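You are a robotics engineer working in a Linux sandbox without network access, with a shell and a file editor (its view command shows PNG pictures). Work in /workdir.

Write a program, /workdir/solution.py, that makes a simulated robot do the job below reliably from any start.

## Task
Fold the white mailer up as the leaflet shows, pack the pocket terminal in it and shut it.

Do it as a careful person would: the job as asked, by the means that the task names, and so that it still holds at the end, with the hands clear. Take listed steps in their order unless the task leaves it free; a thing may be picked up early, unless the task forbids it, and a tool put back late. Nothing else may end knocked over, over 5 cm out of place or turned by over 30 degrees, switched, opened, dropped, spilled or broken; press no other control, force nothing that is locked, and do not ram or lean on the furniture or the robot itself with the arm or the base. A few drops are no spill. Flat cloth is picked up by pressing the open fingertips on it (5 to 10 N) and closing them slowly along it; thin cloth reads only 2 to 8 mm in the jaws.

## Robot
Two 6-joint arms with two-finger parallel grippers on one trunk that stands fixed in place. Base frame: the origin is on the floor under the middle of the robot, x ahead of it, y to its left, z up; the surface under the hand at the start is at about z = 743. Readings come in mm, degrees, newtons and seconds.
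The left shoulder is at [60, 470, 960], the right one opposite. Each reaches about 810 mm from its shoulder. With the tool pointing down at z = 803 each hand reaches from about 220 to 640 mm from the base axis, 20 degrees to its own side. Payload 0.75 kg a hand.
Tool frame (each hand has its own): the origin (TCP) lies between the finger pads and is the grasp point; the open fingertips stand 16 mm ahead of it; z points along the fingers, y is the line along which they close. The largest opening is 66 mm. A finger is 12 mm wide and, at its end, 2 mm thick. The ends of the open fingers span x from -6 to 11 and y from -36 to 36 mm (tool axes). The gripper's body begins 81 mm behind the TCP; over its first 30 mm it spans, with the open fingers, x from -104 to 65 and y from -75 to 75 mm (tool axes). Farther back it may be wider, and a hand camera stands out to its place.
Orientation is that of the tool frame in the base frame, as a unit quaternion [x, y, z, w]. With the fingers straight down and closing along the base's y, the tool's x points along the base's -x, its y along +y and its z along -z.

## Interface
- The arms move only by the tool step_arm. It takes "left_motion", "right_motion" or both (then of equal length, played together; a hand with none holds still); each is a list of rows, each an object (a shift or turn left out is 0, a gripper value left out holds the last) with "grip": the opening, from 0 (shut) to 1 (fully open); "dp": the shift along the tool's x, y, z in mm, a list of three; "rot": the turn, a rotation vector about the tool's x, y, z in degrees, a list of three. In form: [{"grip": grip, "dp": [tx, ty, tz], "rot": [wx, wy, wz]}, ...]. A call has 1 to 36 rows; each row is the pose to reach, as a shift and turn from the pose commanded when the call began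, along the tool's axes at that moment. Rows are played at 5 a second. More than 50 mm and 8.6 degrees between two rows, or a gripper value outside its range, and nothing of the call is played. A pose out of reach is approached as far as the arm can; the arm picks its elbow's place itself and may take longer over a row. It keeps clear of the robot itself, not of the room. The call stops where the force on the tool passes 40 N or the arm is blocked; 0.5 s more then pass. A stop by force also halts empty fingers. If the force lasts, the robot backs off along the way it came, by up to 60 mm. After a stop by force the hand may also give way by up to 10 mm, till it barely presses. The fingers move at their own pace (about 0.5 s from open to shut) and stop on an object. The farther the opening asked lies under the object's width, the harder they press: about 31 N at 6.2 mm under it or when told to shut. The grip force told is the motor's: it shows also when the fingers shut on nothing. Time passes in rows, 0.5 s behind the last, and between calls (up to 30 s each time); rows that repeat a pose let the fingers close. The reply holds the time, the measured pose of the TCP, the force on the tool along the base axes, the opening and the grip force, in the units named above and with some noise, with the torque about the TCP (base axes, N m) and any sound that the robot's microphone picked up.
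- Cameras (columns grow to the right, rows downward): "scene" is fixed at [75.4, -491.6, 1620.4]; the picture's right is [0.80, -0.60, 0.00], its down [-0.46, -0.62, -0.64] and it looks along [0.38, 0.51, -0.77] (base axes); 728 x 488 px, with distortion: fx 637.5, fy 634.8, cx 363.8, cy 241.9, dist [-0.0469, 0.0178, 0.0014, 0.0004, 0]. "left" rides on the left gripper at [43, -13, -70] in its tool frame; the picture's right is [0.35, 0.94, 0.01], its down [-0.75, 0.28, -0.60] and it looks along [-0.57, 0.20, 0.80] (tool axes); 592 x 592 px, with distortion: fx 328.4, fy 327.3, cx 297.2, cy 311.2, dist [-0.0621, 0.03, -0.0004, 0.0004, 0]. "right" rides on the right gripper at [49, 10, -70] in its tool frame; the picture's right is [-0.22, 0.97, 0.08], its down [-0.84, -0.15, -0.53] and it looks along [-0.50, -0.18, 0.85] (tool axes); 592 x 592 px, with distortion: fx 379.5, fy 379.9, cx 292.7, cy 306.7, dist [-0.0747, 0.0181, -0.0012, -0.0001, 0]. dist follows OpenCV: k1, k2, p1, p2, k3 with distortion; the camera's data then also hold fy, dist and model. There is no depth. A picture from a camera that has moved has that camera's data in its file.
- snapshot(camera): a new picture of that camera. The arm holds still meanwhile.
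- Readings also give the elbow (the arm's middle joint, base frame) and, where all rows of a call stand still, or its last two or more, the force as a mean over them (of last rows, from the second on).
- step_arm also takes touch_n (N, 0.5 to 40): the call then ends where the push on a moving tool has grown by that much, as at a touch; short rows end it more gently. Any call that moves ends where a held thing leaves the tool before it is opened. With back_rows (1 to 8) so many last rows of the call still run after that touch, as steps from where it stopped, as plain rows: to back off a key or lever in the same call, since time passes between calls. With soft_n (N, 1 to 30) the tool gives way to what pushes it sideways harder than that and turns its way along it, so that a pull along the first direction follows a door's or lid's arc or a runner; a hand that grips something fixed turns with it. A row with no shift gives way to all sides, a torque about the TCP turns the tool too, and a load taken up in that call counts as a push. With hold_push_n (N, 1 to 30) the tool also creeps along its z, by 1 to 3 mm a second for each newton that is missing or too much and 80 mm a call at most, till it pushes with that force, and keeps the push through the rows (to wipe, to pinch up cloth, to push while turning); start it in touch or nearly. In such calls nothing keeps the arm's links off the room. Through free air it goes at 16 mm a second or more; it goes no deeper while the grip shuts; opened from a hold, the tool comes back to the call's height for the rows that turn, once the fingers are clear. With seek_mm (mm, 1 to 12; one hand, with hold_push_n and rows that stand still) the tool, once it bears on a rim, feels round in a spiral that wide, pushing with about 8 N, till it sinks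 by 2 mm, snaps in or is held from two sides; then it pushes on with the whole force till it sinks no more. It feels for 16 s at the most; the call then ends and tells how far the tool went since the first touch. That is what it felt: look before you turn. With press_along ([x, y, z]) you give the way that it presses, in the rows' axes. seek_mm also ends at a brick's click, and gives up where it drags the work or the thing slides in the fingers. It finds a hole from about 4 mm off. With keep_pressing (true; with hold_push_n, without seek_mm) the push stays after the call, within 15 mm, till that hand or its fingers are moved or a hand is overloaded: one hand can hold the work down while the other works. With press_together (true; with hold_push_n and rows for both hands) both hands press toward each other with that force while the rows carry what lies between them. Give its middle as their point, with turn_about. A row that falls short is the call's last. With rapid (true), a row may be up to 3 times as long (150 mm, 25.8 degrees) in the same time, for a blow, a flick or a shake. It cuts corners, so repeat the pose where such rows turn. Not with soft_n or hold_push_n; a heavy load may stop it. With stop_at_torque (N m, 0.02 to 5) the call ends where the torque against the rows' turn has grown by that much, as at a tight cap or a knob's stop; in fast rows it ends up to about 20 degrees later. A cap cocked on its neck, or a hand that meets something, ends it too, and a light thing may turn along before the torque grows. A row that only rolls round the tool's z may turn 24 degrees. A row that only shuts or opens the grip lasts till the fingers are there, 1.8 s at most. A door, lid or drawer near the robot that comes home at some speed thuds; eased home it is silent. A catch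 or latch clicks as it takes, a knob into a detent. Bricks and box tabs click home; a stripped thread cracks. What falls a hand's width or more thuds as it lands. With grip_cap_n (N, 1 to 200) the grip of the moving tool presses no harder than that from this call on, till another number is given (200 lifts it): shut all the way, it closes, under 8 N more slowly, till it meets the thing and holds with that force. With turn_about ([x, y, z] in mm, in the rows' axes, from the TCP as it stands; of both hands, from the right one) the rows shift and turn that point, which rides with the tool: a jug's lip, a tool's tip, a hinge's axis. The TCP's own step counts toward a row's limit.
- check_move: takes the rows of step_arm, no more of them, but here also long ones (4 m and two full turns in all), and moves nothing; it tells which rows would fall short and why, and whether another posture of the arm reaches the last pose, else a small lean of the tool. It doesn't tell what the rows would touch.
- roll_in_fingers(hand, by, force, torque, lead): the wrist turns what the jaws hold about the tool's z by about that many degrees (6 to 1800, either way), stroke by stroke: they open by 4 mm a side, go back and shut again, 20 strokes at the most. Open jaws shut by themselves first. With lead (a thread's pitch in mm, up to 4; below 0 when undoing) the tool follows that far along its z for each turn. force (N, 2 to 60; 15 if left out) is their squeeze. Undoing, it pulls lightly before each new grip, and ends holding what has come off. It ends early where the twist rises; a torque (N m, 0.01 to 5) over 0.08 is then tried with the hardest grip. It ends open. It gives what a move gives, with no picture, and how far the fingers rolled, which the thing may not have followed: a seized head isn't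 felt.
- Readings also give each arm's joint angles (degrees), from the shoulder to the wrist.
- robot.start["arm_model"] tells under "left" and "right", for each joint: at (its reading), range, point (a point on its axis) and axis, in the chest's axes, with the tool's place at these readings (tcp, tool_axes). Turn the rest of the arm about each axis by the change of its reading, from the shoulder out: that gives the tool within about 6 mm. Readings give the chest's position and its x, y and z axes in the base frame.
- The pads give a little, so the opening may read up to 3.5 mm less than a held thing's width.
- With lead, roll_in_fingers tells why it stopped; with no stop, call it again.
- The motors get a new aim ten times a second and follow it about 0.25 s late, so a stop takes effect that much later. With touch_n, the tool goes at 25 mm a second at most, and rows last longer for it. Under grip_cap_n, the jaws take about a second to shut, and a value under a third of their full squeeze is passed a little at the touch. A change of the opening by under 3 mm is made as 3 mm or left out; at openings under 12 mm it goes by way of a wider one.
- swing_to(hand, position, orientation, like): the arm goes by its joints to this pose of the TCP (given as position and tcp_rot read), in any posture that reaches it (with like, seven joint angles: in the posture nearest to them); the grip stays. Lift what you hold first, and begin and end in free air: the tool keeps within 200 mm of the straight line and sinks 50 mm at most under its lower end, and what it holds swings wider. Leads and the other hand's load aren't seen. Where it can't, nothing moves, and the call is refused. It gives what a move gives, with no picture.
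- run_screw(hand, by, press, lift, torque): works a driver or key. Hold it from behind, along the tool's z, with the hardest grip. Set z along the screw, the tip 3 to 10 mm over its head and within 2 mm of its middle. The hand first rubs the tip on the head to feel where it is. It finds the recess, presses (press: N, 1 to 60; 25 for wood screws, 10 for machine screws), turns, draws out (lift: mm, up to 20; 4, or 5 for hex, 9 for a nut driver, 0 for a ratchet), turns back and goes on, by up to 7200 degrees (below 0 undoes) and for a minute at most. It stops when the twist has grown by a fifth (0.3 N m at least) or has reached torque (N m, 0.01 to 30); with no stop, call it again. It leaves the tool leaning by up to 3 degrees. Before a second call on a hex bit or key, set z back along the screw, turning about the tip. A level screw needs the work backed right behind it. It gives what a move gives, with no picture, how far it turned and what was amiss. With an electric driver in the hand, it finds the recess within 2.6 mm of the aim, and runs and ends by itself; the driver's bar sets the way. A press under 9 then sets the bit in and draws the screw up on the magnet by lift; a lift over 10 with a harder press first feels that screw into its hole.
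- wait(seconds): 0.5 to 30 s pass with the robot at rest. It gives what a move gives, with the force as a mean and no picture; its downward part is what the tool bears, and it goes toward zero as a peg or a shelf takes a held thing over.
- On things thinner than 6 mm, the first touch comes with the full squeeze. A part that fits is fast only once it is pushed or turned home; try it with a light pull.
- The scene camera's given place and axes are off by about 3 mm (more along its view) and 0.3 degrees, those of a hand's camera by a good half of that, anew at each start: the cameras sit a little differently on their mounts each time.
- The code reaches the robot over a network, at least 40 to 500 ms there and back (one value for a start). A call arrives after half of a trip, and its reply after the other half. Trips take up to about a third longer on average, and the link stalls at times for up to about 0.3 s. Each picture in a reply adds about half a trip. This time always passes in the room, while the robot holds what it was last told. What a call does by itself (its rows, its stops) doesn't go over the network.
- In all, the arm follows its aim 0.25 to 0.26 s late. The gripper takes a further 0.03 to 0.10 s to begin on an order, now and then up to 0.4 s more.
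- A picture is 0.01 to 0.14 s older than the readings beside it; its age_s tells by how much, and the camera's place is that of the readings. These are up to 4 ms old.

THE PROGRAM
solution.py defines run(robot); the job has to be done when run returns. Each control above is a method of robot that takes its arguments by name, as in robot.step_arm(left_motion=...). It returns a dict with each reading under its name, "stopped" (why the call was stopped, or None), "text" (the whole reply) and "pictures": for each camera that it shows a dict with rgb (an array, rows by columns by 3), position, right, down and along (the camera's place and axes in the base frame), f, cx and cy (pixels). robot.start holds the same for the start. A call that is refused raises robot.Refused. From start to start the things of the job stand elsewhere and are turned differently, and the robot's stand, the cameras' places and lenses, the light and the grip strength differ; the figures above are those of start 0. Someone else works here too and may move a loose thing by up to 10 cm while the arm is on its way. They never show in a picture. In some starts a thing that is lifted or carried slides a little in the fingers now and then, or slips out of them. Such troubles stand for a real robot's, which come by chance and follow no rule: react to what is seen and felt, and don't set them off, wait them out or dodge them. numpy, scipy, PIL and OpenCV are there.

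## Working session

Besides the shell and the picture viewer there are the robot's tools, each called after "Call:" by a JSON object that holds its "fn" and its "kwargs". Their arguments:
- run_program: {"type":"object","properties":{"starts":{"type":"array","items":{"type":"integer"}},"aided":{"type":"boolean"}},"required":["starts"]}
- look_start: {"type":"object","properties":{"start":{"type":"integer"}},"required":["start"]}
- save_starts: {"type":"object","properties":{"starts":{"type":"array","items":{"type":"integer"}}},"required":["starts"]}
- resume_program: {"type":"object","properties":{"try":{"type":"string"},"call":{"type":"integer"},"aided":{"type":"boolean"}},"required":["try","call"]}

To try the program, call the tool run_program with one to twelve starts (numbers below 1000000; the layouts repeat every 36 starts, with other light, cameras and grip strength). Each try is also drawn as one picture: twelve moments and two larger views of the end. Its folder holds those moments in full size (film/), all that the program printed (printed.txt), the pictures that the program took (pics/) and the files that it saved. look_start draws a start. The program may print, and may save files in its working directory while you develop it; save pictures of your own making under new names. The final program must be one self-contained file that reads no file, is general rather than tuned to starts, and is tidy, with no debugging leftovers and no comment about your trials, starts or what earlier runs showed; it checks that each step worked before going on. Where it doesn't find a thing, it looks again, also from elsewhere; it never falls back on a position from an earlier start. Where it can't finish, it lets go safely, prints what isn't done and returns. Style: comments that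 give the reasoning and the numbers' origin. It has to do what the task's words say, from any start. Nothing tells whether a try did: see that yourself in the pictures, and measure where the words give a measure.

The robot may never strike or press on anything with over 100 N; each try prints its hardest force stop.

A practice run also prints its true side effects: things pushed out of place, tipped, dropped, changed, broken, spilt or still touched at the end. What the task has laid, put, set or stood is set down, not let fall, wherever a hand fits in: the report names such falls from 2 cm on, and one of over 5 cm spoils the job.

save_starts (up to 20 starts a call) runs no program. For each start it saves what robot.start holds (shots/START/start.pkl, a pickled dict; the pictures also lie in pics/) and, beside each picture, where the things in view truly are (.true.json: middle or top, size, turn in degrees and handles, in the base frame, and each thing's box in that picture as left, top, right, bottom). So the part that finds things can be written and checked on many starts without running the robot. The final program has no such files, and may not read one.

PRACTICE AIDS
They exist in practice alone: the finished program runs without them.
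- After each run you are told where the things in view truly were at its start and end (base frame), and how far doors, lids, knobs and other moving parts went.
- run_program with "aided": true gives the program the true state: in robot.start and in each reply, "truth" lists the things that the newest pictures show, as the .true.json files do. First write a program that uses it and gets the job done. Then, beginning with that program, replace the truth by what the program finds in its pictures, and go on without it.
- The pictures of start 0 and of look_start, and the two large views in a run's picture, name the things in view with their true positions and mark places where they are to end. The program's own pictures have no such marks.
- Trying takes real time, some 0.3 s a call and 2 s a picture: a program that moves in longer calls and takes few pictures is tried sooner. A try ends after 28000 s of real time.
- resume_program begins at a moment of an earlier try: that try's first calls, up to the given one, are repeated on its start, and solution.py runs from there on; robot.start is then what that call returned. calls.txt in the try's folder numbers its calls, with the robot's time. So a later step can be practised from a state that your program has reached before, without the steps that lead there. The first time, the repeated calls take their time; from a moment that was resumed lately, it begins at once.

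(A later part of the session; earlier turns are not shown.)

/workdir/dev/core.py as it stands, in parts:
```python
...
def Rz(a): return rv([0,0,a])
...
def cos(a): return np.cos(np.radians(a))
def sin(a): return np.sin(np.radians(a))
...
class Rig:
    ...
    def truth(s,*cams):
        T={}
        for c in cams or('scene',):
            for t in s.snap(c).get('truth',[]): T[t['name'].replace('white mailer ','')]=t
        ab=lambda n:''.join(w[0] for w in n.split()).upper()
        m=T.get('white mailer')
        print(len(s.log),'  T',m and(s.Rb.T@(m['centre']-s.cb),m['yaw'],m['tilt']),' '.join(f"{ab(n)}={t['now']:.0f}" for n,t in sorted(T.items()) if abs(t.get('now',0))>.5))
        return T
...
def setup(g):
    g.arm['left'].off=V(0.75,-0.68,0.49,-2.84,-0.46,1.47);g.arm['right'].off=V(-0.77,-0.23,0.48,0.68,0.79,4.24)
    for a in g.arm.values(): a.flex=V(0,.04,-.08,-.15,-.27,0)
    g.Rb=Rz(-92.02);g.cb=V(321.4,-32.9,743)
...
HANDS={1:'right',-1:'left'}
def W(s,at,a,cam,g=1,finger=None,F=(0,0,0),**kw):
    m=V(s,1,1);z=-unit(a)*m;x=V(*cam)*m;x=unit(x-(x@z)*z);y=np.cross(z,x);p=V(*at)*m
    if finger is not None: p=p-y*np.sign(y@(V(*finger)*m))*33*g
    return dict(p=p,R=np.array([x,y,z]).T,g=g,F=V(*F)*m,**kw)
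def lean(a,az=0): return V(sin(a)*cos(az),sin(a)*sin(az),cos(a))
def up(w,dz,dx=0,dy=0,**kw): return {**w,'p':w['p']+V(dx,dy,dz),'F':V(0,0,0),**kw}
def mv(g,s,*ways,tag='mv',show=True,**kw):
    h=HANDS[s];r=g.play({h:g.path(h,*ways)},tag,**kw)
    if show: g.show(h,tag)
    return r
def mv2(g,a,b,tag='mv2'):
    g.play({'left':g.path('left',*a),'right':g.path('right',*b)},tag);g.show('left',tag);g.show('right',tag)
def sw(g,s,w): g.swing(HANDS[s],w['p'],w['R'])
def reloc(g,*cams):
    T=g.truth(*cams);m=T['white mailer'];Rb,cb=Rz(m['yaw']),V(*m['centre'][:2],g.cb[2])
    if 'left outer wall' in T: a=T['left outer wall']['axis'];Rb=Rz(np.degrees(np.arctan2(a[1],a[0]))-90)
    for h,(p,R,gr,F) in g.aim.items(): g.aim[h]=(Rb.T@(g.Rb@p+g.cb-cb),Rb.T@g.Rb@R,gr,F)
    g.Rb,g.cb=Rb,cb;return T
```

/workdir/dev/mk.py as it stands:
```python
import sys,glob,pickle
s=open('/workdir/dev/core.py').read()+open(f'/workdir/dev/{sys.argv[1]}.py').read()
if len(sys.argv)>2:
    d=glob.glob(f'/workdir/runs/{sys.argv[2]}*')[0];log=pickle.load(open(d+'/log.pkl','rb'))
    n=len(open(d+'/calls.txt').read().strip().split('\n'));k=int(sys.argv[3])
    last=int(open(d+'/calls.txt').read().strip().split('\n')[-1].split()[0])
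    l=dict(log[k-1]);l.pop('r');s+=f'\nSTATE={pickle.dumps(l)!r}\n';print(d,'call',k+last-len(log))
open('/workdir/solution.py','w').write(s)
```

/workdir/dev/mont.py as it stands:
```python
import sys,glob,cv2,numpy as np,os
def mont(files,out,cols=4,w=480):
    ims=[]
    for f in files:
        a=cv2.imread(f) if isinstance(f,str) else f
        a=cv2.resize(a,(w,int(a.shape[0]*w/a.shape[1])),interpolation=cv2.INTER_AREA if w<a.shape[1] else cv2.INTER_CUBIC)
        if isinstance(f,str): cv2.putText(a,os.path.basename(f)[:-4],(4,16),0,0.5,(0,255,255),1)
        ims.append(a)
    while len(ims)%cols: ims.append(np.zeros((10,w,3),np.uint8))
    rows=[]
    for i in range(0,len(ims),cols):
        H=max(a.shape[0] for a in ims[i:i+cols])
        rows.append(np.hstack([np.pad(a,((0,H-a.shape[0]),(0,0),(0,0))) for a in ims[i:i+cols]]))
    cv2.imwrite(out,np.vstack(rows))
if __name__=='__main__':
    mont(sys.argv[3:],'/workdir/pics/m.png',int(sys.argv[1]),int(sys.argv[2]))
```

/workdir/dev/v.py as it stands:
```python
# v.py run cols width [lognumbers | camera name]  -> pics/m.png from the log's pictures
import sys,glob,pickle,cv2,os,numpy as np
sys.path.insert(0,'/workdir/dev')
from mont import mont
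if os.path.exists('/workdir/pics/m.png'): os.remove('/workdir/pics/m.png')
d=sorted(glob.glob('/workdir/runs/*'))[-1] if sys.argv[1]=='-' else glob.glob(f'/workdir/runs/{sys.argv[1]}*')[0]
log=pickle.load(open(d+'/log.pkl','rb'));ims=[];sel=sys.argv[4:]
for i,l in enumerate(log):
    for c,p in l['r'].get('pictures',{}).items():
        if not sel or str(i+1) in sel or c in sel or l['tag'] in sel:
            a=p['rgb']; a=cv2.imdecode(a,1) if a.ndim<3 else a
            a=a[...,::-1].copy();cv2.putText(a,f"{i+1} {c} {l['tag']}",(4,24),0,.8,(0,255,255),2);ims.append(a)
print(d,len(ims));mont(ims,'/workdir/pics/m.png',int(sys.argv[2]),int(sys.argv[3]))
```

Call:
{"fn": "run_program", "kwargs": {"starts": [0], "aided": true}}

```text
start 0: the program ran to its end; ended at 14 s after 13 calls; force stops 0; side effects: the hand isn't clear of pack box; picture: runs/015_start0/film.png
truly, at the start (base frame, mm): white mailer middle [321.0, -31.0, 744.0], turned -92.0 degrees; pocket terminal middle [590.0, -297.0, 756.0], turned 93.0 degrees; white mailer inside top [325.0, -31.0, 745.0], turned -92.0 degrees; white mailer right inner wall middle [316.0, -209.0, 744.0], turned to 0.0 degrees (shut 90.0, open 0.0); white mailer right wall top middle [317.0, -181.0, 744.0], turned to 0.0 degrees (shut 90.0, open 0.0); white mailer left outer wall middle [325.0, 91.0, 744.0], turned to 0.0 degrees (shut 90.0, open 0.0); white mailer left back ear middle [405.0, 85.0, 744.0], turned to 0.0 degrees (shut 90.0, open 0.0); white mailer right outer wall middle [318.0, -153.0, 744.0], turned to 0.0 degrees (shut 90.0, open 0.0); white mailer left wall top middle [326.0, 120.0, 744.0], turned to 0.0 degrees (shut 90.0, open 0.0); white mailer back wall middle [404.0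, -33.0, 744.0], turned to -0.0 degrees (shut 90.0, open 0.0); white mailer right back ear middle [399.0, -151.0, 744.0], turned to 0.0 degrees (shut 90.0, open 0.0); white mailer left inner wall middle [327.0, 147.0, 744.0], turned to 0.0 degrees (shut 90.0, open 0.0); white mailer left front ear middle [244.0, 89.0, 744.0], turned to -0.0 degrees (shut 90.0, open 0.0); white mailer front wall middle [240.0, -28.0, 744.0], turned to 0.0 degrees (shut 90.0, open 0.0); white mailer left lid wing middle [490.0, 71.0, 744.0], turned to 0.0 degrees (shut 90.0, open 0.0); white mailer right front ear middle [238.0, -146.0, 744.0], turned to -0.0 degrees (shut 90.0, open 0.0)
truly, at the end (base frame, mm): white mailer middle [324.0, -31.0, 744.0], turned -91.0 degrees; pocket terminal middle [590.0, -297.0, 756.0], turned 93.0 degrees; white mailer right back ear middle [402.0, -151.0, 744.0], turned to 0.0 degrees (shut 90.0, open 0.0); white mailer left back ear middle [407.0, 85.0, 744.0], turned to 0.0 degrees (shut 90.0, open 0.0); white mailer right outer wall middle [321.0, -153.0, 744.0], turned to -0.0 degrees (shut 90.0, open 0.0); white mailer right wall top middle [320.0, -181.0, 744.0], turned to 0.1 degrees (shut 90.0, open 0.0); white mailer right inner wall middle [320.0, -209.0, 744.0], turned to 0.0 degrees (shut 90.0, open 0.0); white mailer left lid wing middle [491.0, 72.0, 744.0], turned to -0.0 degrees (shut 90.0, open 0.0); white mailer left wall top middle [327.0, 119.0, 744.0], turned to -0.0 degrees (shut 90.0, open 0.0); white mailer right lid wing middle [486.0, -141.0, 744.0], turned to -0.0 degrees (shut 90.0, open 0.0); white mailer left inner wall middle [328.0, 147.0, 744.0], turned to -0.0 degrees (shut 90.0, open 0.0); white mailer left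 outer wall middle [326.0, 91.0, 744.0], turned to -0.0 degrees (shut 90.0, open 0.0); white mailer back wall middle [406.0, -33.0, 744.0], turned to 0.0 degrees (shut 90.0, open 0.0); white mailer lid middle [487.0, -35.0, 744.0], turned to 0.1 degrees (shut 90.0, open 0.0); white mailer front wall middle [242.0, -29.0, 744.0], turned to -0.0 degrees (shut 90.0, open 0.0); white mailer left front ear middle [246.0, 89.0, 744.0], turned to -0.0 degrees (shut 90.0, open 0.0)
truly, parts that move: white mailer right inner wall turns from 90 (shut) to 0 (open) degrees: 0 at the start, 0 to 0 on the way, 0 at the end; white mailer right wall top turns from 90 (shut) to 0 (open) degrees: 0 at the start, 0 to 0.1 on the way, 0.1 at the end; white mailer left outer wall turns from 90 (shut) to 0 (open) degrees: 0 at the start, 0 to 0 on the way, -0 at the end; white mailer left back ear turns from 90 (shut) to 0 (open) degrees: 0 at the start, 0 to 0 on the way, 0 at the end; white mailer right outer wall turns from 90 (shut) to 0 (open) degrees: 0 at the start, 0 to 0 on the way, -0 at the end; white mailer left wall top turns from 90 (shut) to 0 (open) degrees: 0 at the start, 0 to 0 on the way, -0 at the end; white mailer back wall turns from 90 (shut) to 0 (open) degrees: -0 at the start, -0 to -0 on the way, 0 at the end; white mailer right back ear turns from 90 (shut) to 0 (open) degrees: 0 at the start, 0 to 0 on the way, 0 at the end
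2 mv l aim [-144.7   96.    34. ] at [-145.4   94.8   32.4] F [-0.5 -2.2  1.3] w 66.1
4 mv r aim [113.   78.   12.4] at [115.2  76.7  10.1] F [ 1.5 -1.9  0.7] w 66.1
5 mv r aim [113.   78.    0.4] at [115.6  77.9   0.2] F [ 5.8 -4.5 16.6] w 65.5
6   T (array([-1.9, -0.5,  1. ]), -92.0, 0) 
7  r aim [113.   78.    0.4] at [115.5  79.1  -0.2] F [ 1.6 -1.4 11.8] w 56.3
3.5
8  r aim [113.   77.6   6.9] at [115.4  74.2   5.5] F [-1.8  1.4  9.7] w 44.8
0.0
10   T (array([-2. ,  1.5,  1. ]), -91.0, 0) 
11  r aim [113.   76.4  10.9] at [114.6  66.1   5.8] F [-1.7  0.7  0.2] w 19.2
0.0
13   T (array([-2. ,  2.5,  1. ]), -91.0, 0)
```

```bash
cd /workdir/dev && python v.py - 5 380
```

```text
/workdir/runs/015_start0 5
```

View /workdir/pics/m.png

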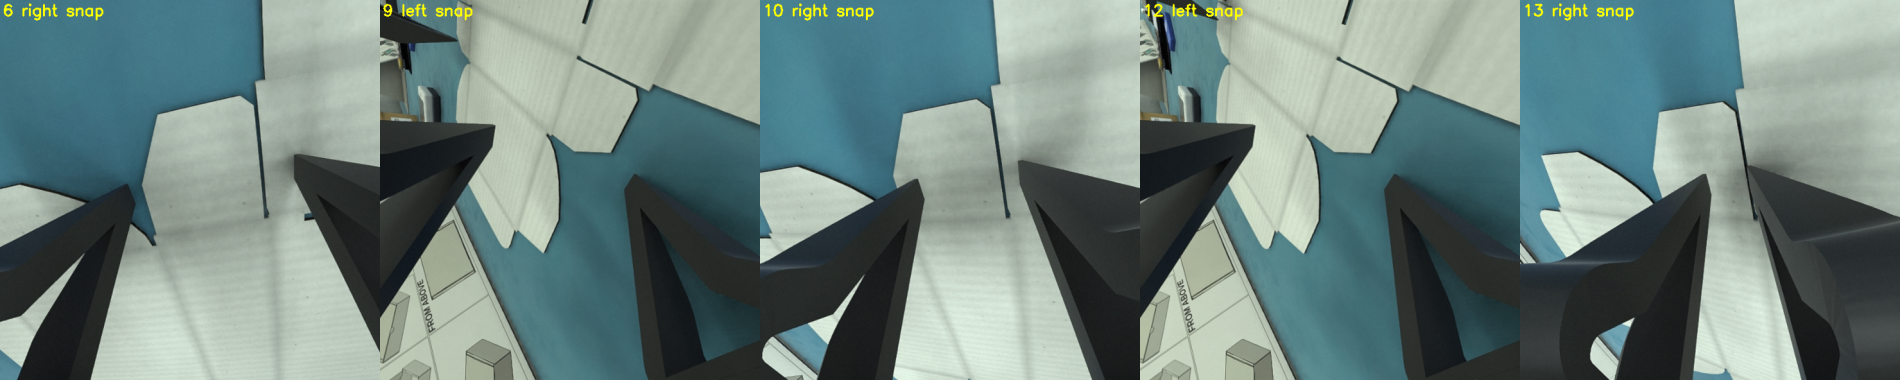

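```bash
cd /workdir/dev && cat > f1.py <<'EOF'
def ear_lift(g,s,t,lam,Fx):
    hold=W(-s,(30,20*t,3),lean(20),(1,0,0),F=(0,0,-18))
    e=lambda x,z,F=(0,0,0),**k:W(s,(x,76*t,z),lean(lam),(0,-t,0),finger=(1,0,0),F=F,**k)
    sw(g,s,up(e(150,0),140,40*s));sw(g,-s,up(hold,120,-40*s))
    mv2(g,*[[e(152,15)],[up(hold,15)]][::-s]);mv2(g,*[[e(152,0,(0,0,-4),n=3)],[dict(hold,n=3)]][::-s])
    mv(g,s,e(145.4,0,(-Fx,0,-4),n=3),e(145.4,0,(-Fx,0,3),n=6),e(145,8,(-Fx,0,0),n=3))
    g.truth(HANDS[s])
    arc=lambda ts:[e(93.4+52*cos(a),52*sin(a),(-Fx*.8*cos(a),0,-Fx*.8*sin(a))) for a in ts]
    for ts in((15,22,29,36),(43,50,57,64,70)):
        mv(g,s,*arc(ts));g.truth(HANDS[s])
    mv(g,s,e(125,75),e(160,80));mv(g,-s,up(hold,100,-80*s));reloc(g,HANDS[s],HANDS[-s])
def main(g):
    setup(g)
    ear_lift(g,-1,1,6,13)
    ear_lift(g,1,1,12,13)
EOF
python mk.py f1
```

```text
(no output)
```

Call:
{"fn": "run_program", "kwargs": {"starts": [0], "aided": true}}

```text
start 0: the program ran to its end; ended at 35 s after 28 calls; force stops 0; side effects: none; picture: runs/016_start0/film.png
truly, at the start (base frame, mm): white mailer middle [321.0, -31.0, 744.0], turned -92.0 degrees; pocket terminal middle [590.0, -297.0, 756.0], turned 93.0 degrees; white mailer inside top [325.0, -31.0, 745.0], turned -92.0 degrees; white mailer right inner wall middle [316.0, -209.0, 744.0], turned to 0.0 degrees (shut 90.0, open 0.0); white mailer right wall top middle [317.0, -181.0, 744.0], turned to 0.0 degrees (shut 90.0, open 0.0); white mailer left outer wall middle [325.0, 91.0, 744.0], turned to 0.0 degrees (shut 90.0, open 0.0); white mailer left back ear middle [405.0, 85.0, 744.0], turned to 0.0 degrees (shut 90.0, open 0.0); white mailer right outer wall middle [318.0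, -153.0, 744.0], turned to 0.0 degrees (shut 90.0, open 0.0); white mailer left wall top middle [326.0, 120.0, 744.0], turned to 0.0 degrees (shut 90.0, open 0.0); white mailer back wall middle [404.0, -33.0, 744.0], turned to -0.0 degrees (shut 90.0, open 0.0); white mailer right back ear middle [399.0, -151.0, 744.0], turned to 0.0 degrees (shut 90.0, open 0.0); white mailer left inner wall middle [327.0, 147.0, 744.0], turned to 0.0 degrees (shut 90.0, open 0.0); white mailer left front ear middle [244.0, 89.0, 744.0], turned to -0.0 degrees (shut 90.0, open 0.0); white mailer front wall middle [240.0, -28.0, 744.0], turned to 0.0 degrees (shut 90.0, open 0.0); white mailer left lid wing middle [490.0, 71.0, 744.0], turned to 0.0 degrees (shut 90.0, open 0.0); white mailer right front ear middle [238.0, -146.0, 744.0], turned to -0.0 degrees (shut 90.0, open 0.0)
truly, at the end (base frame, mm): white mailer middle [321.0, -32.0, 744.0], turned -92.0 degrees; pocket terminal middle [590.0, -297.0, 756.0], turned 93.0 degrees; white mailer inside top [325.0, -32.0, 745.0], turned -92.0 degrees; white mailer right back ear middle [398.0, -152.0, 747.0], turned to 7.0 degrees (shut 90.0, open 0.0); white mailer left outer wall middle [325.0, 90.0, 744.0], turned to 0.1 degrees (shut 90.0, open 0.0); white mailer left wall top middle [326.0, 118.0, 744.0], turned to 0.0 degrees (shut 90.0, open 0.0); white mailer left back ear middle [405.0, 83.0, 748.0], turned to 10.5 degrees (shut 90.0, open 0.0); white mailer right outer wall middle [318.0, -154.0, 744.0], turned to 0.0 degrees (shut 90.0, open 0.0); white mailer right wall top middle [317.0, -182.0, 744.0], turned to 0.0 degrees (shut 90.0, open 0.0); white mailer left inner wall middle [326.0, 146.0, 744.0], turned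 to 0.0 degrees (shut 90.0, open 0.0); white mailer right lid wing middle [483.0, -143.0, 744.0], turned to 0.0 degrees (shut 90.0, open 0.0); white mailer right inner wall middle [316.0, -210.0, 744.0], turned to 0.0 degrees (shut 90.0, open 0.0); white mailer left front ear middle [244.0, 88.0, 744.0], turned to 0.0 degrees (shut 90.0, open 0.0); white mailer back wall middle [403.0, -34.0, 744.0], turned to 0.0 degrees (shut 90.0, open 0.0); white mailer lid middle [484.0, -36.0, 744.0], turned to -0.0 degrees (shut 90.0, open 0.0); white mailer left lid wing middle [489.0, 70.0, 744.0], turned to 0.0 degrees (shut 90.0, open 0.0)
truly, parts that move: white mailer right inner wall turns from 90 (shut) to 0 (open) degrees: 0 at the start, 0 to 0 on the way, 0 at the end; white mailer right wall top turns from 90 (shut) to 0 (open) degrees: 0 at the start, 0 to 0 on the way, 0 at the end; white mailer left outer wall turns from 90 (shut) to 0 (open) degrees: 0 at the start, 0 to 0.1 on the way, 0.1 at the end; white mailer left back ear turns from 90 (shut) to 0 (open) degrees: 0 at the start, 0 to 29 on the way, 10.5 at the end; white mailer right outer wall turns from 90 (shut) to 0 (open) degrees: 0 at the start, 0 to 0 on the way, 0 at the end; white mailer left wall top turns from 90 (shut) to 0 (open) degrees: 0 at the start, 0 to 0 on the way, 0 at the end; white mailer back wall turns from 90 (shut) to 0 (open) degrees: -0 at the start, -0 to -0 on the way, 0 at the end; white mailer right back ear turns from 90 (shut) to 0 (open) degrees: 0 at the start, 0 to 7.4 on the way, 7 at the end
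3 mv2 l aim [-119.2   76.    18.4] at [-119.6   75.9   17.9] F [-3.1 -1.4  1.1] w 66.1
3 mv2 r aim [30. 20. 18.] at [30.3 20.9 18. ] F [ 2.4 -1.4  1.2] w 66.1
4 mv2 l aim [-119.2   76.     3.4] at [-117.7   76.7    4.4] F [-1.5  0.1  9.4] w 66.1
4 mv2 r aim [30. 20.  3.] at [34.3 18.   3.1] F [10.6 -4.5 26.1] w 65.5
5 mv l aim [-112.2   76.    11.4] at [-112.3   75.5    7.3] F [-11.4  -1.6  -1.8] w 66.1
6   T (array([-1.9,  0.5,  1. ]), -92.0, 0) LBE=4
7 mv l aim [-102.6   76.    34. ] at [-106.6   75.4   28.5] F [-7.4 -0.9  1. ] w 66.1
8   T (array([-1.9,  0.5,  1. ]), -92.0, 0) LBE=29
9 mv l aim [-78.4  76.   52.3] at [-78.7  66.9  40.6] F [-2.9 -2.7  0. ] w 66.1
10   T (array([-1.9,  0.5,  1. ]), -92.0, 0) LBE=10
11 mv l aim [-127.2   76.    83.4] at [-127.6   75.9   81.8] F [ 2.6  2.5 -1. ] w 66.1
12 mv r aim [110.  20. 103.] at [112.1  19.1 101.2] F [-2.2  1.3 -1.1] w 66.1
14   T (array([-0.9, -0.4,  1. ]), -92.0, 0) LBE=10
17 mv2 l aim [-30.  20.  18.] at [-30.3  19.6  17.4] F [-2.6 -2.1  1.4] w 66.1
17 mv2 r aim [119.7  76.   21.9] at [120.5  75.2  21.9] F [ 1.2 -1.6  0.6] w 66.1
18 mv2 l aim [-30.  20.   3.] at [-34.   18.2   4.5] F [-9.1 -5.2 27.5] w 65.1
18 mv2 r aim [119.7  76.    6.9] at [120.6  75.4   6. ] F [ 2.1 -0.6  5.6] w 66.1
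19 mv r aim [112.7  76.   14.9] at [114.4  75.6  12.8] F [11.1 -1.2 -2. ] w 66.1
20   T (array([0., 0., 1.]), -92.0, 0) LBE=10 RBE=7
21 mv r aim [103.2  76.   37.4] at [91.6 65.7 35.1] F [ 0.3 -0.5 -2.2] w 66.1
22   T (array([0., 0., 1.]), -92.0, 0) LBE=10 RBE=7
23 mv r aim [78.9 76.  55.7] at [79.8 68.2 46.4] F [ 2.  -1.7  0.3] w 66.1
24   T (array([0., 0., 1.]), -92.0, 0) LBE=10 RBE=7
25 mv r aim [127.7  76.   86.9] at [128.4  75.9  84.8] F [-2.2  2.1 -1.3] w 66.1
26 mv l aim [-110.   20.  103.] at [-111.6   20.2  100.8] F [ 1.7  1.7 -1.6] w 66.1
28   T (array([0., 0., 1.]), -92.0, 0) LBE=10 RBE=7
```

```bash
cd /workdir/dev && python v.py - 5 380
```

```text
/workdir/runs/016_start0 10
```

View /workdir/pics/m.png

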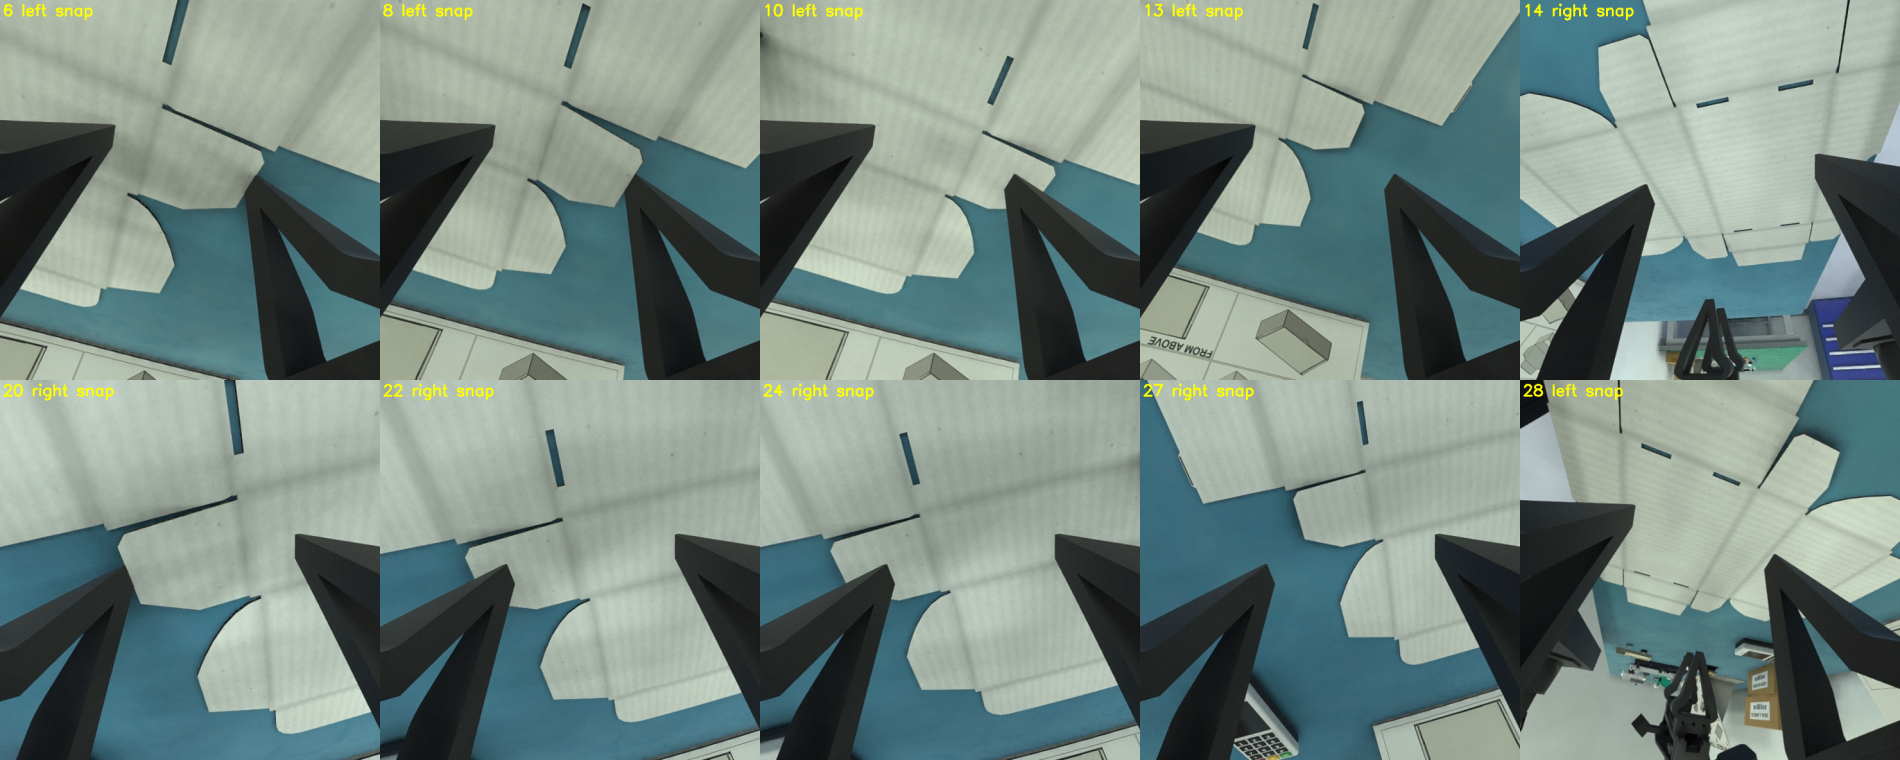

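```bash
cd /workdir/dev && sed -i "s/^def mv2(g,a,b,tag='mv2'):/def mv2(g,a,b,tag='mv2',show=False):/; s/,tag);g.show('left',tag);g.show('right',tag)/,tag)\n    if show: g.show('left',tag);g.show('right',tag)/" core.py && cat > f1.py <<'EOF'
def lift(g,s,y,lam,Fx,angs,x0=93.4,r=52,Fk=.8):
    hold=W(-s,(30,y*.26,3),lean(20),(1,0,0),F=(0,0,-15))
    e=lambda x,z,F=(0,0,0),**k:W(s,(x,y,z),lean(lam),(0,-1,0),finger=(1,0,0),F=F,**k)
    sw(g,s,up(e(x0+r,0),140,40*s));sw(g,-s,up(hold,120,-40*s))
    mv2(g,*[[e(x0+r+6,15)],[up(hold,15)]][::-s]);mv2(g,*[[e(x0+r+6,0,(0,0,-4),n=3)],[dict(hold,n=3)]][::-s])
    arc=[e(x0+r*cos(a),r*sin(a),(-Fx*Fk*cos(a),0,-Fx*.4*sin(a)),step=45) for a in angs]
    mv(g,s,e(x0+r,0,(-Fx,0,-4),n=3),e(x0+r,0,(-Fx,0,4),n=5),*arc)
    g.truth(HANDS[s])
    p=g.aim[HANDS[s]][0];mv(g,s,dict(p=p+[25*s,0,20]),dict(p=p+[40*s,0,60]),show=False);mv(g,-s,up(hold,100,-80*s),show=False);reloc(g,HANDS[s],HANDS[-s])
def drag(g,s,dx,dy):
    hold=W(s,(0,20,3),lean(15),(1,0,0),F=(0,0,-6))
    sw(g,s,up(hold,100));mv(g,s,up(hold,12),dict(hold,n=3),dict(hold,p=hold['p']+[dx,dy,0],step=10));mv(g,s,up(hold,10,dx,dy,n=3),up(hold,100,dx+80*s,dy));reloc(g,'scene',HANDS[s])
def main(g):
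    setup(g);sw(g,-1,W(-1,(150,0,200),lean(0),(0,-1,0)))
    drag(g,1,-30,35)
    lift(g,-1,76,6,13,(25,50,70))
    lift(g,1,76,12,13,(25,50,70))
    lift(g,-1,-76,6,13,(15,30,45,60,70))
    lift(g,1,-76,6,18,(35,65))
    lift(g,-1,0,6,13,(20,40,55),95.8,107.7)
    lift(g,1,0,6,13,(30,60,80),150,53.5)
EOF
python mk.py f1
```

```text
(no output)
```

Call:
{"fn": "run_program", "kwargs": {"starts": [0], "aided": true}}

```text
start 0: the program ran to its end; ended at 93 s after 66 calls; force stops 0; side effects: none; picture: runs/017_start0/film.png
truly, at the start (base frame, mm): white mailer middle [321.0, -31.0, 744.0], turned -92.0 degrees; pocket terminal middle [590.0, -297.0, 756.0], turned 93.0 degrees; white mailer inside top [325.0, -31.0, 745.0], turned -92.0 degrees; white mailer right inner wall middle [316.0, -209.0, 744.0], turned to 0.0 degrees (shut 90.0, open 0.0); white mailer right wall top middle [317.0, -181.0, 744.0], turned to 0.0 degrees (shut 90.0, open 0.0); white mailer left outer wall middle [325.0, 91.0, 744.0], turned to 0.0 degrees (shut 90.0, open 0.0); white mailer left back ear middle [405.0, 85.0, 744.0], turned to 0.0 degrees (shut 90.0, open 0.0); white mailer right outer wall middle [318.0, -153.0, 744.0], turned to 0.0 degrees (shut 90.0, open 0.0); white mailer left wall top middle [326.0, 120.0, 744.0], turned to 0.0 degrees (shut 90.0, open 0.0); white mailer back wall middle [404.0, -33.0, 744.0], turned to -0.0 degrees (shut 90.0, open 0.0); white mailer right back ear middle [399.0, -151.0, 744.0], turned to 0.0 degrees (shut 90.0, open 0.0); white mailer left inner wall middle [327.0, 147.0, 744.0], turned to 0.0 degrees (shut 90.0, open 0.0); white mailer left front ear middle [244.0, 89.0, 744.0], turned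 to -0.0 degrees (shut 90.0, open 0.0); white mailer front wall middle [240.0, -28.0, 744.0], turned to 0.0 degrees (shut 90.0, open 0.0); white mailer left lid wing middle [490.0, 71.0, 744.0], turned to 0.0 degrees (shut 90.0, open 0.0); white mailer right front ear middle [238.0, -146.0, 744.0], turned to -0.0 degrees (shut 90.0, open 0.0)
truly, at the end (base frame, mm): white mailer middle [324.0, -26.0, 744.0], turned -92.0 degrees; pocket terminal middle [590.0, -297.0, 756.0], turned 93.0 degrees; white mailer inside top [328.0, -26.0, 745.0], turned -92.0 degrees; white mailer left outer wall middle [328.0, 96.0, 744.0], turned to 0.6 degrees (shut 90.0, open 0.0); white mailer left wall top middle [329.0, 125.0, 744.0], turned to -0.7 degrees (shut 90.0, open 0.0); white mailer right inner wall middle [319.0, -204.0, 744.0], turned to 2.3 degrees (shut 90.0, open 0.0); white mailer left inner wall middle [329.0, 153.0, 744.0], turned to -0.6 degrees (shut 90.0, open 0.0); white mailer right wall top middle [320.0, -176.0, 744.0], turned to -1.3 degrees (shut 90.0, open 0.0); white mailer left front ear middle [247.0, 94.0, 748.0], turned to 10.2 degrees (shut 90.0, open 0.0); white mailer left back ear middle [408.0, 90.0, 748.0], turned to 9.6 degrees (shut 90.0, open 0.0); white mailer right outer wall middle [321.0, -147.0, 744.0], turned to 0.1 degrees (shut 90.0, open 0.0); white mailer right front ear middle [241.0, -137.0, 756.0], turned to 31.2 degrees (shut 90.0, open 0.0); white mailer right back ear middle [401.0, -146.0, 745.0], turned to 3.0 degrees (shut 90.0, open 0.0); white mailer front wall middle [243.0, -23.0, 744.0], turned to 0.0 degrees (shut 90.0, open 0.0); white mailer back wall middle [406.0, -28.0, 744.0], turned to 0.0 degrees (shut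 90.0, open 0.0); white mailer left lid wing middle [492.0, 76.0, 744.0], turned to 0.0 degrees (shut 90.0, open 0.0)
truly, parts that move: white mailer right inner wall turns from 90 (shut) to 0 (open) degrees: 0 at the start, 0 to 2.3 on the way, 2.3 at the end; white mailer right wall top turns from 90 (shut) to 0 (open) degrees: 0 at the start, -1.3 to 0 on the way, -1.3 at the end; white mailer left outer wall turns from 90 (shut) to 0 (open) degrees: 0 at the start, 0 to 0.9 on the way, 0.6 at the end; white mailer left back ear turns from 90 (shut) to 0 (open) degrees: 0 at the start, 0 to 9.6 on the way, 9.6 at the end; white mailer right outer wall turns from 90 (shut) to 0 (open) degrees: 0 at the start, 0 to 0.1 on the way, 0.1 at the end; white mailer left wall top turns from 90 (shut) to 0 (open) degrees: 0 at the start, -0.7 to 0 on the way, -0.7 at the end; white mailer back wall turns from 90 (shut) to 0 (open) degrees: -0 at the start, -0 to -0 on the way, 0 at the end; white mailer right back ear turns from 90 (shut) to 0 (open) degrees: 0 at the start, 0 to 3 on the way, 3 at the end
3 mv r aim [-30.  55.   3.] at [-28.2  50.7   2.9] F [ 5.9 -5.9 10.1] w 65.5
4 mv r aim [ 50.  55. 103.] at [50.8 54.5 99.8] F [-2.8  1.6 -0.9] w 66.1
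6   T (array([-7.1,  5.4,  1. ]), -92.0, 0) 
11 mv l aim [-78.4  76.   52.3] at [-73.   66.2  47.8] F [-3.3 -2.8 -0.7] w 66.1
12   T (array([0., 0., 1.]), -92.0, 0) LBE=10
16   T (array([ 1., -1.,  1.]), -92.0, 0) LBE=10
21 mv r aim [78.9 76.  55.7] at [76.  69.  51.6] F [ 2.3 -2.6  0.4] w 66.1
22   T (array([0., 0., 1.]), -92.0, 0) LBE=10 RBE=3
26   T (array([-2. , -0.1,  1. ]), -92.0, 0) LBE=10 RBE=3
31 mv l aim [-78.4 -76.   52.3] at [-77.7 -79.5  49.1] F [-2.  -1.4  1.1] w 66.1
32   T (array([1., 0., 1.]), -92.0, 0) LBE=10 LFE=10 RBE=3
36   T (array([ 2. , -0.9,  1. ]), -92.0, 0) LBE=10 LFE=10 RBE=3
41 mv r aim [ 82.6 -76.   50.6] at [ 83.2 -74.9  51.5] F [ 5.7 -0.5  6.8] w 66.1
42   T (array([0., 0., 1.]), -92.0, 0) LBE=10 LFE=10 RBE=3 RFE=68
46   T (array([-1., -0.,  1.]), -92.0, 0) LBE=10 LFE=10 RBE=3 RFE=31
51 mv l aim [-124.8    0.    91.7] at [-119.8   -6.4   90. ] F [-2.6 -1.8  0.3] w 66.1
52   T (array([0., 0., 1.]), -92.0, 0) LBE=10 LFE=10 LIW=-1 LOW=1 LWT=-1 RBE=3 RFE=31
56   T (array([0., 0., 1.]), -92.0, 0) LBE=10 LFE=10 LIW=-1 LOW=1 LWT=-1 RBE=3 RFE=31
61 mv r aim [126.5   0.   56.1] at [128.   -2.7  51.9] F [ 2.2 -0.9 -0.1] w 66.1
62   T (array([0., 0., 1.]), -92.0, 0) LBE=10 LFE=10 LIW=-1 LOW=1 LWT=-1 RBE=3 RFE=31 RIW=2 RWT=-1
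66   T (array([ 0., -1.,  1.]), -92.0, 0) LBE=10 LFE=10 LIW=-1 LOW=1 LWT=-1 RBE=3 RFE=31 RIW=2 RWT=-1
```

```bash
cd /workdir/dev && python v.py - 7 280
```

```text
/workdir/runs/017_start0 20
```

View /workdir/pics/m.png

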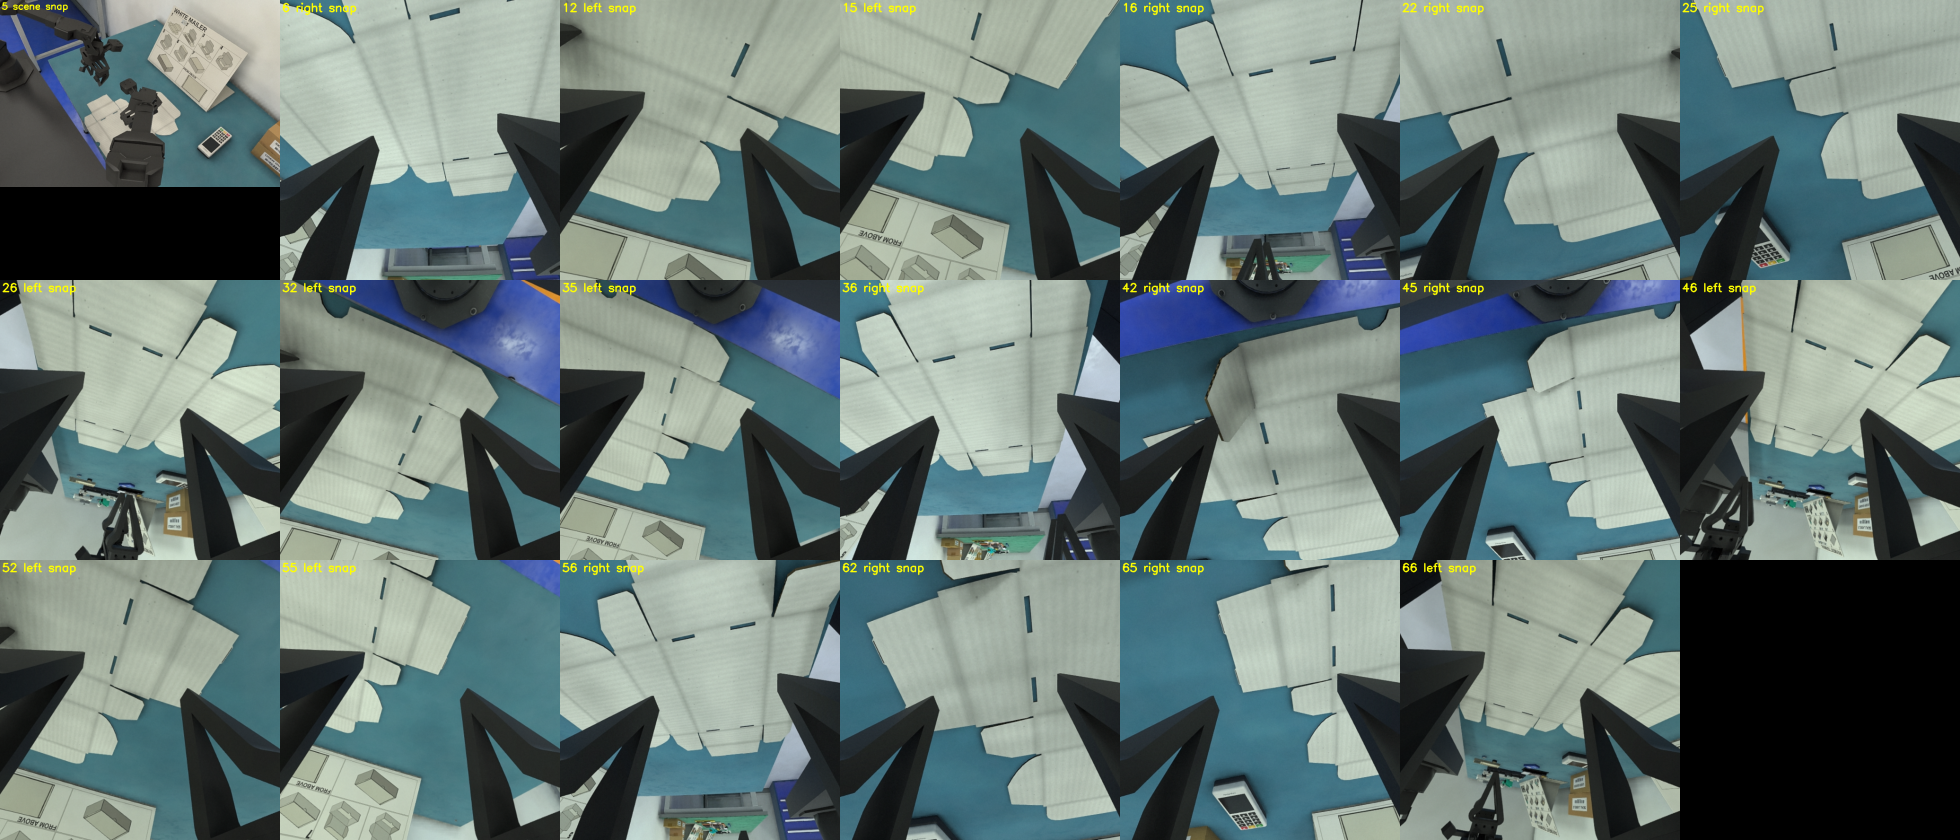

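```bash
cd /workdir/dev
cat > f1.py <<'EOF'
def slot(s,x,y,yaw,N,**k):
    w=W(s,(x-5*cos(30),0,1+5*sin(30)),lean(30),(1,0,0),g=.88,F=(0,0,-N),**k)
    return dict(w,p=Rz(yaw)@w['p']+[0,y,0],R=Rz(yaw)@w['R'])
def main(g):
    setup(g);s=-1;sw(g,1,W(1,(250,0,200),lean(0),(0,-1,0)))
    sw(g,s,up(slot(s,91.3,0,0,0),100));mv(g,s,up(slot(s,91.3,0,0,0),10),slot(s,91.3,0,0,8,n=3));reloc(g,'left')
    for a in((61.3,0,0),(91.3,30,0),(91.3,0,10),(121.3,0,0),(91.3,0,-10),(91.3,-30,0)):
        mv(g,s,slot(s,*a,8,n=5));print(a);reloc(g,'left')
EOF
python mk.py f1
```

```text
(no output)
```

Call:
{"fn": "run_program", "kwargs": {"starts": [0], "aided": true}}

```text
start 0: the program ran to its end; ended at 17 s after 16 calls; force stops 0; side effects: pack box is still touched; pack box left front ear is still touched; pack box left side is still touched; picture: runs/018_start0/film.png
truly, at the start (base frame, mm): white mailer middle [321.0, -31.0, 744.0], turned -92.0 degrees; pocket terminal middle [590.0, -297.0, 756.0], turned 93.0 degrees; white mailer inside top [325.0, -31.0, 745.0], turned -92.0 degrees; white mailer right inner wall middle [316.0, -209.0, 744.0], turned to 0.0 degrees (shut 90.0, open 0.0); white mailer right wall top middle [317.0, -181.0, 744.0], turned to 0.0 degrees (shut 90.0, open 0.0); white mailer left outer wall middle [325.0, 91.0, 744.0], turned to 0.0 degrees (shut 90.0, open 0.0); white mailer left back ear middle [405.0, 85.0, 744.0], turned to 0.0 degrees (shut 90.0, open 0.0); white mailer right outer wall middle [318.0, -153.0, 744.0], turned to 0.0 degrees (shut 90.0, open 0.0); white mailer left wall top middle [326.0, 120.0, 744.0], turned to 0.0 degrees (shut 90.0, open 0.0); white mailer back wall middle [404.0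, -33.0, 744.0], turned to -0.0 degrees (shut 90.0, open 0.0); white mailer right back ear middle [399.0, -151.0, 744.0], turned to 0.0 degrees (shut 90.0, open 0.0); white mailer left inner wall middle [327.0, 147.0, 744.0], turned to 0.0 degrees (shut 90.0, open 0.0); white mailer left front ear middle [244.0, 89.0, 744.0], turned to -0.0 degrees (shut 90.0, open 0.0); white mailer front wall middle [240.0, -28.0, 744.0], turned to 0.0 degrees (shut 90.0, open 0.0); white mailer left lid wing middle [490.0, 71.0, 744.0], turned to 0.0 degrees (shut 90.0, open 0.0); white mailer right front ear middle [238.0, -146.0, 744.0], turned to -0.0 degrees (shut 90.0, open 0.0)
truly, at the end (base frame, mm): white mailer middle [333.0, -19.0, 744.0], turned -94.0 degrees; pocket terminal middle [590.0, -297.0, 756.0], turned 93.0 degrees; white mailer inside top [337.0, -19.0, 745.0], turned -94.0 degrees; white mailer left outer wall middle [342.0, 103.0, 744.0], turned to 0.0 degrees (shut 90.0, open 0.0); white mailer left front ear middle [262.0, 105.0, 744.0], turned to 0.0 degrees (shut 90.0, open 0.0); white mailer left wall top middle [345.0, 131.0, 744.0], turned to 0.0 degrees (shut 90.0, open 0.0); white mailer left inner wall middle [347.0, 159.0, 744.0], turned to 0.0 degrees (shut 90.0, open 0.0); white mailer left back ear middle [422.0, 93.0, 744.0], turned to 0.1 degrees (shut 90.0, open 0.0); white mailer front wall middle [252.0, -13.0, 744.0], turned to 0.1 degrees (shut 90.0, open 0.0); white mailer back wall middle [415.0, -25.0, 744.0], turned to 0.0 degrees (shut 90.0, open 0.0); white mailer left lid wing middle [506.0, 75.0, 744.0], turned to 0.0 degrees (shut 90.0, open 0.0); white mailer lid middle [496.0, -31.0, 744.0], turned to -0.0 degrees (shut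 90.0, open 0.0); white mailer right outer wall middle [324.0, -140.0, 744.0], turned to -0.0 degrees (shut 90.0, open 0.0); white mailer right front ear middle [244.0, -130.0, 744.0], turned to 0.0 degrees (shut 90.0, open 0.0); white mailer right inner wall middle [320.0, -196.0, 744.0], turned to 0.0 degrees (shut 90.0, open 0.0); white mailer right wall top middle [322.0, -169.0, 744.0], turned to 0.0 degrees (shut 90.0, open 0.0)
truly, parts that move: white mailer right inner wall turns from 90 (shut) to 0 (open) degrees: 0 at the start, 0 to 0 on the way, 0 at the end; white mailer right wall top turns from 90 (shut) to 0 (open) degrees: 0 at the start, 0 to 0 on the way, 0 at the end; white mailer left outer wall turns from 90 (shut) to 0 (open) degrees: 0 at the start, 0 to 0.1 on the way, 0 at the end; white mailer left back ear turns from 90 (shut) to 0 (open) degrees: 0 at the start, 0 to 0.1 on the way, 0.1 at the end; white mailer right outer wall turns from 90 (shut) to 0 (open) degrees: 0 at the start, 0 to 0 on the way, -0 at the end; white mailer left wall top turns from 90 (shut) to 0 (open) degrees: 0 at the start, 0 to 0 on the way, 0 at the end; white mailer back wall turns from 90 (shut) to 0 (open) degrees: -0 at the start, -0 to -0 on the way, 0 at the end; white mailer right back ear turns from 90 (shut) to 0 (open) degrees: 0 at the start, 0 to 0 on the way, 0 at the end
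3 mv l aim [-87.    0.    3.5] at [-87.8  -0.5   4. ] F [-7.6 -5.7 15.9] w 57.0
4   T (array([-2.9,  0.5,  1. ]), -92.0, 0) 
5 mv l aim [-57.    0.    3.5] at [-66.7   8.5   4.8] F [-14.6  -5.9  20.9] w 57.4
(61.3, 0, 0)
6   T (array([16.8,  7.5,  1. ]), -92.0, 0) 
7 mv l aim [-87.   30.    3.5] at [-78.4  10.2   4.9] F [ -7.7 -11.9  19.4] w 56.3
(91.3, 30, 0)
8   T (array([5.9, 4.2, 1. ]), -93.0, 0) 
9 mv l aim [-85.6 -15.1   3.5] at [-92.3  -5.5   4.5] F [0.3 4.5 4.1] w 57.4
(91.3, 0, 10)
10   T (array([-8.7, 11.5,  1. ]), -84.0, 0) 
11 mv l aim [-117.     0.     3.5] at [-113.3   -9.     4.3] F [5.1 0.1 4.2] w 57.7
(121.3, 0, 0)
12   T (array([-28.5,  -2.9,   1. ]), -85.0, 0) 
13 mv l aim [-85.6  15.1   3.5] at [-83.3   2.    4.9] F [ -9.3 -12.   19.9] w 56.3
(91.3, 0, -10)
14   T (array([ 1.5, -6.1,  1. ]), -95.0, 0) 
15 mv l aim [-87.  -30.    3.5] at [-89.1 -27.2   4.8] F [0.9 1.8 6.8] w 58.1
(91.3, -30, 0)
16   T (array([0., 0., 1.]), -94.0, 0)
```

```bash
cd /workdir/dev && python v.py - 4 400
```

```text
/workdir/runs/018_start0 7
```

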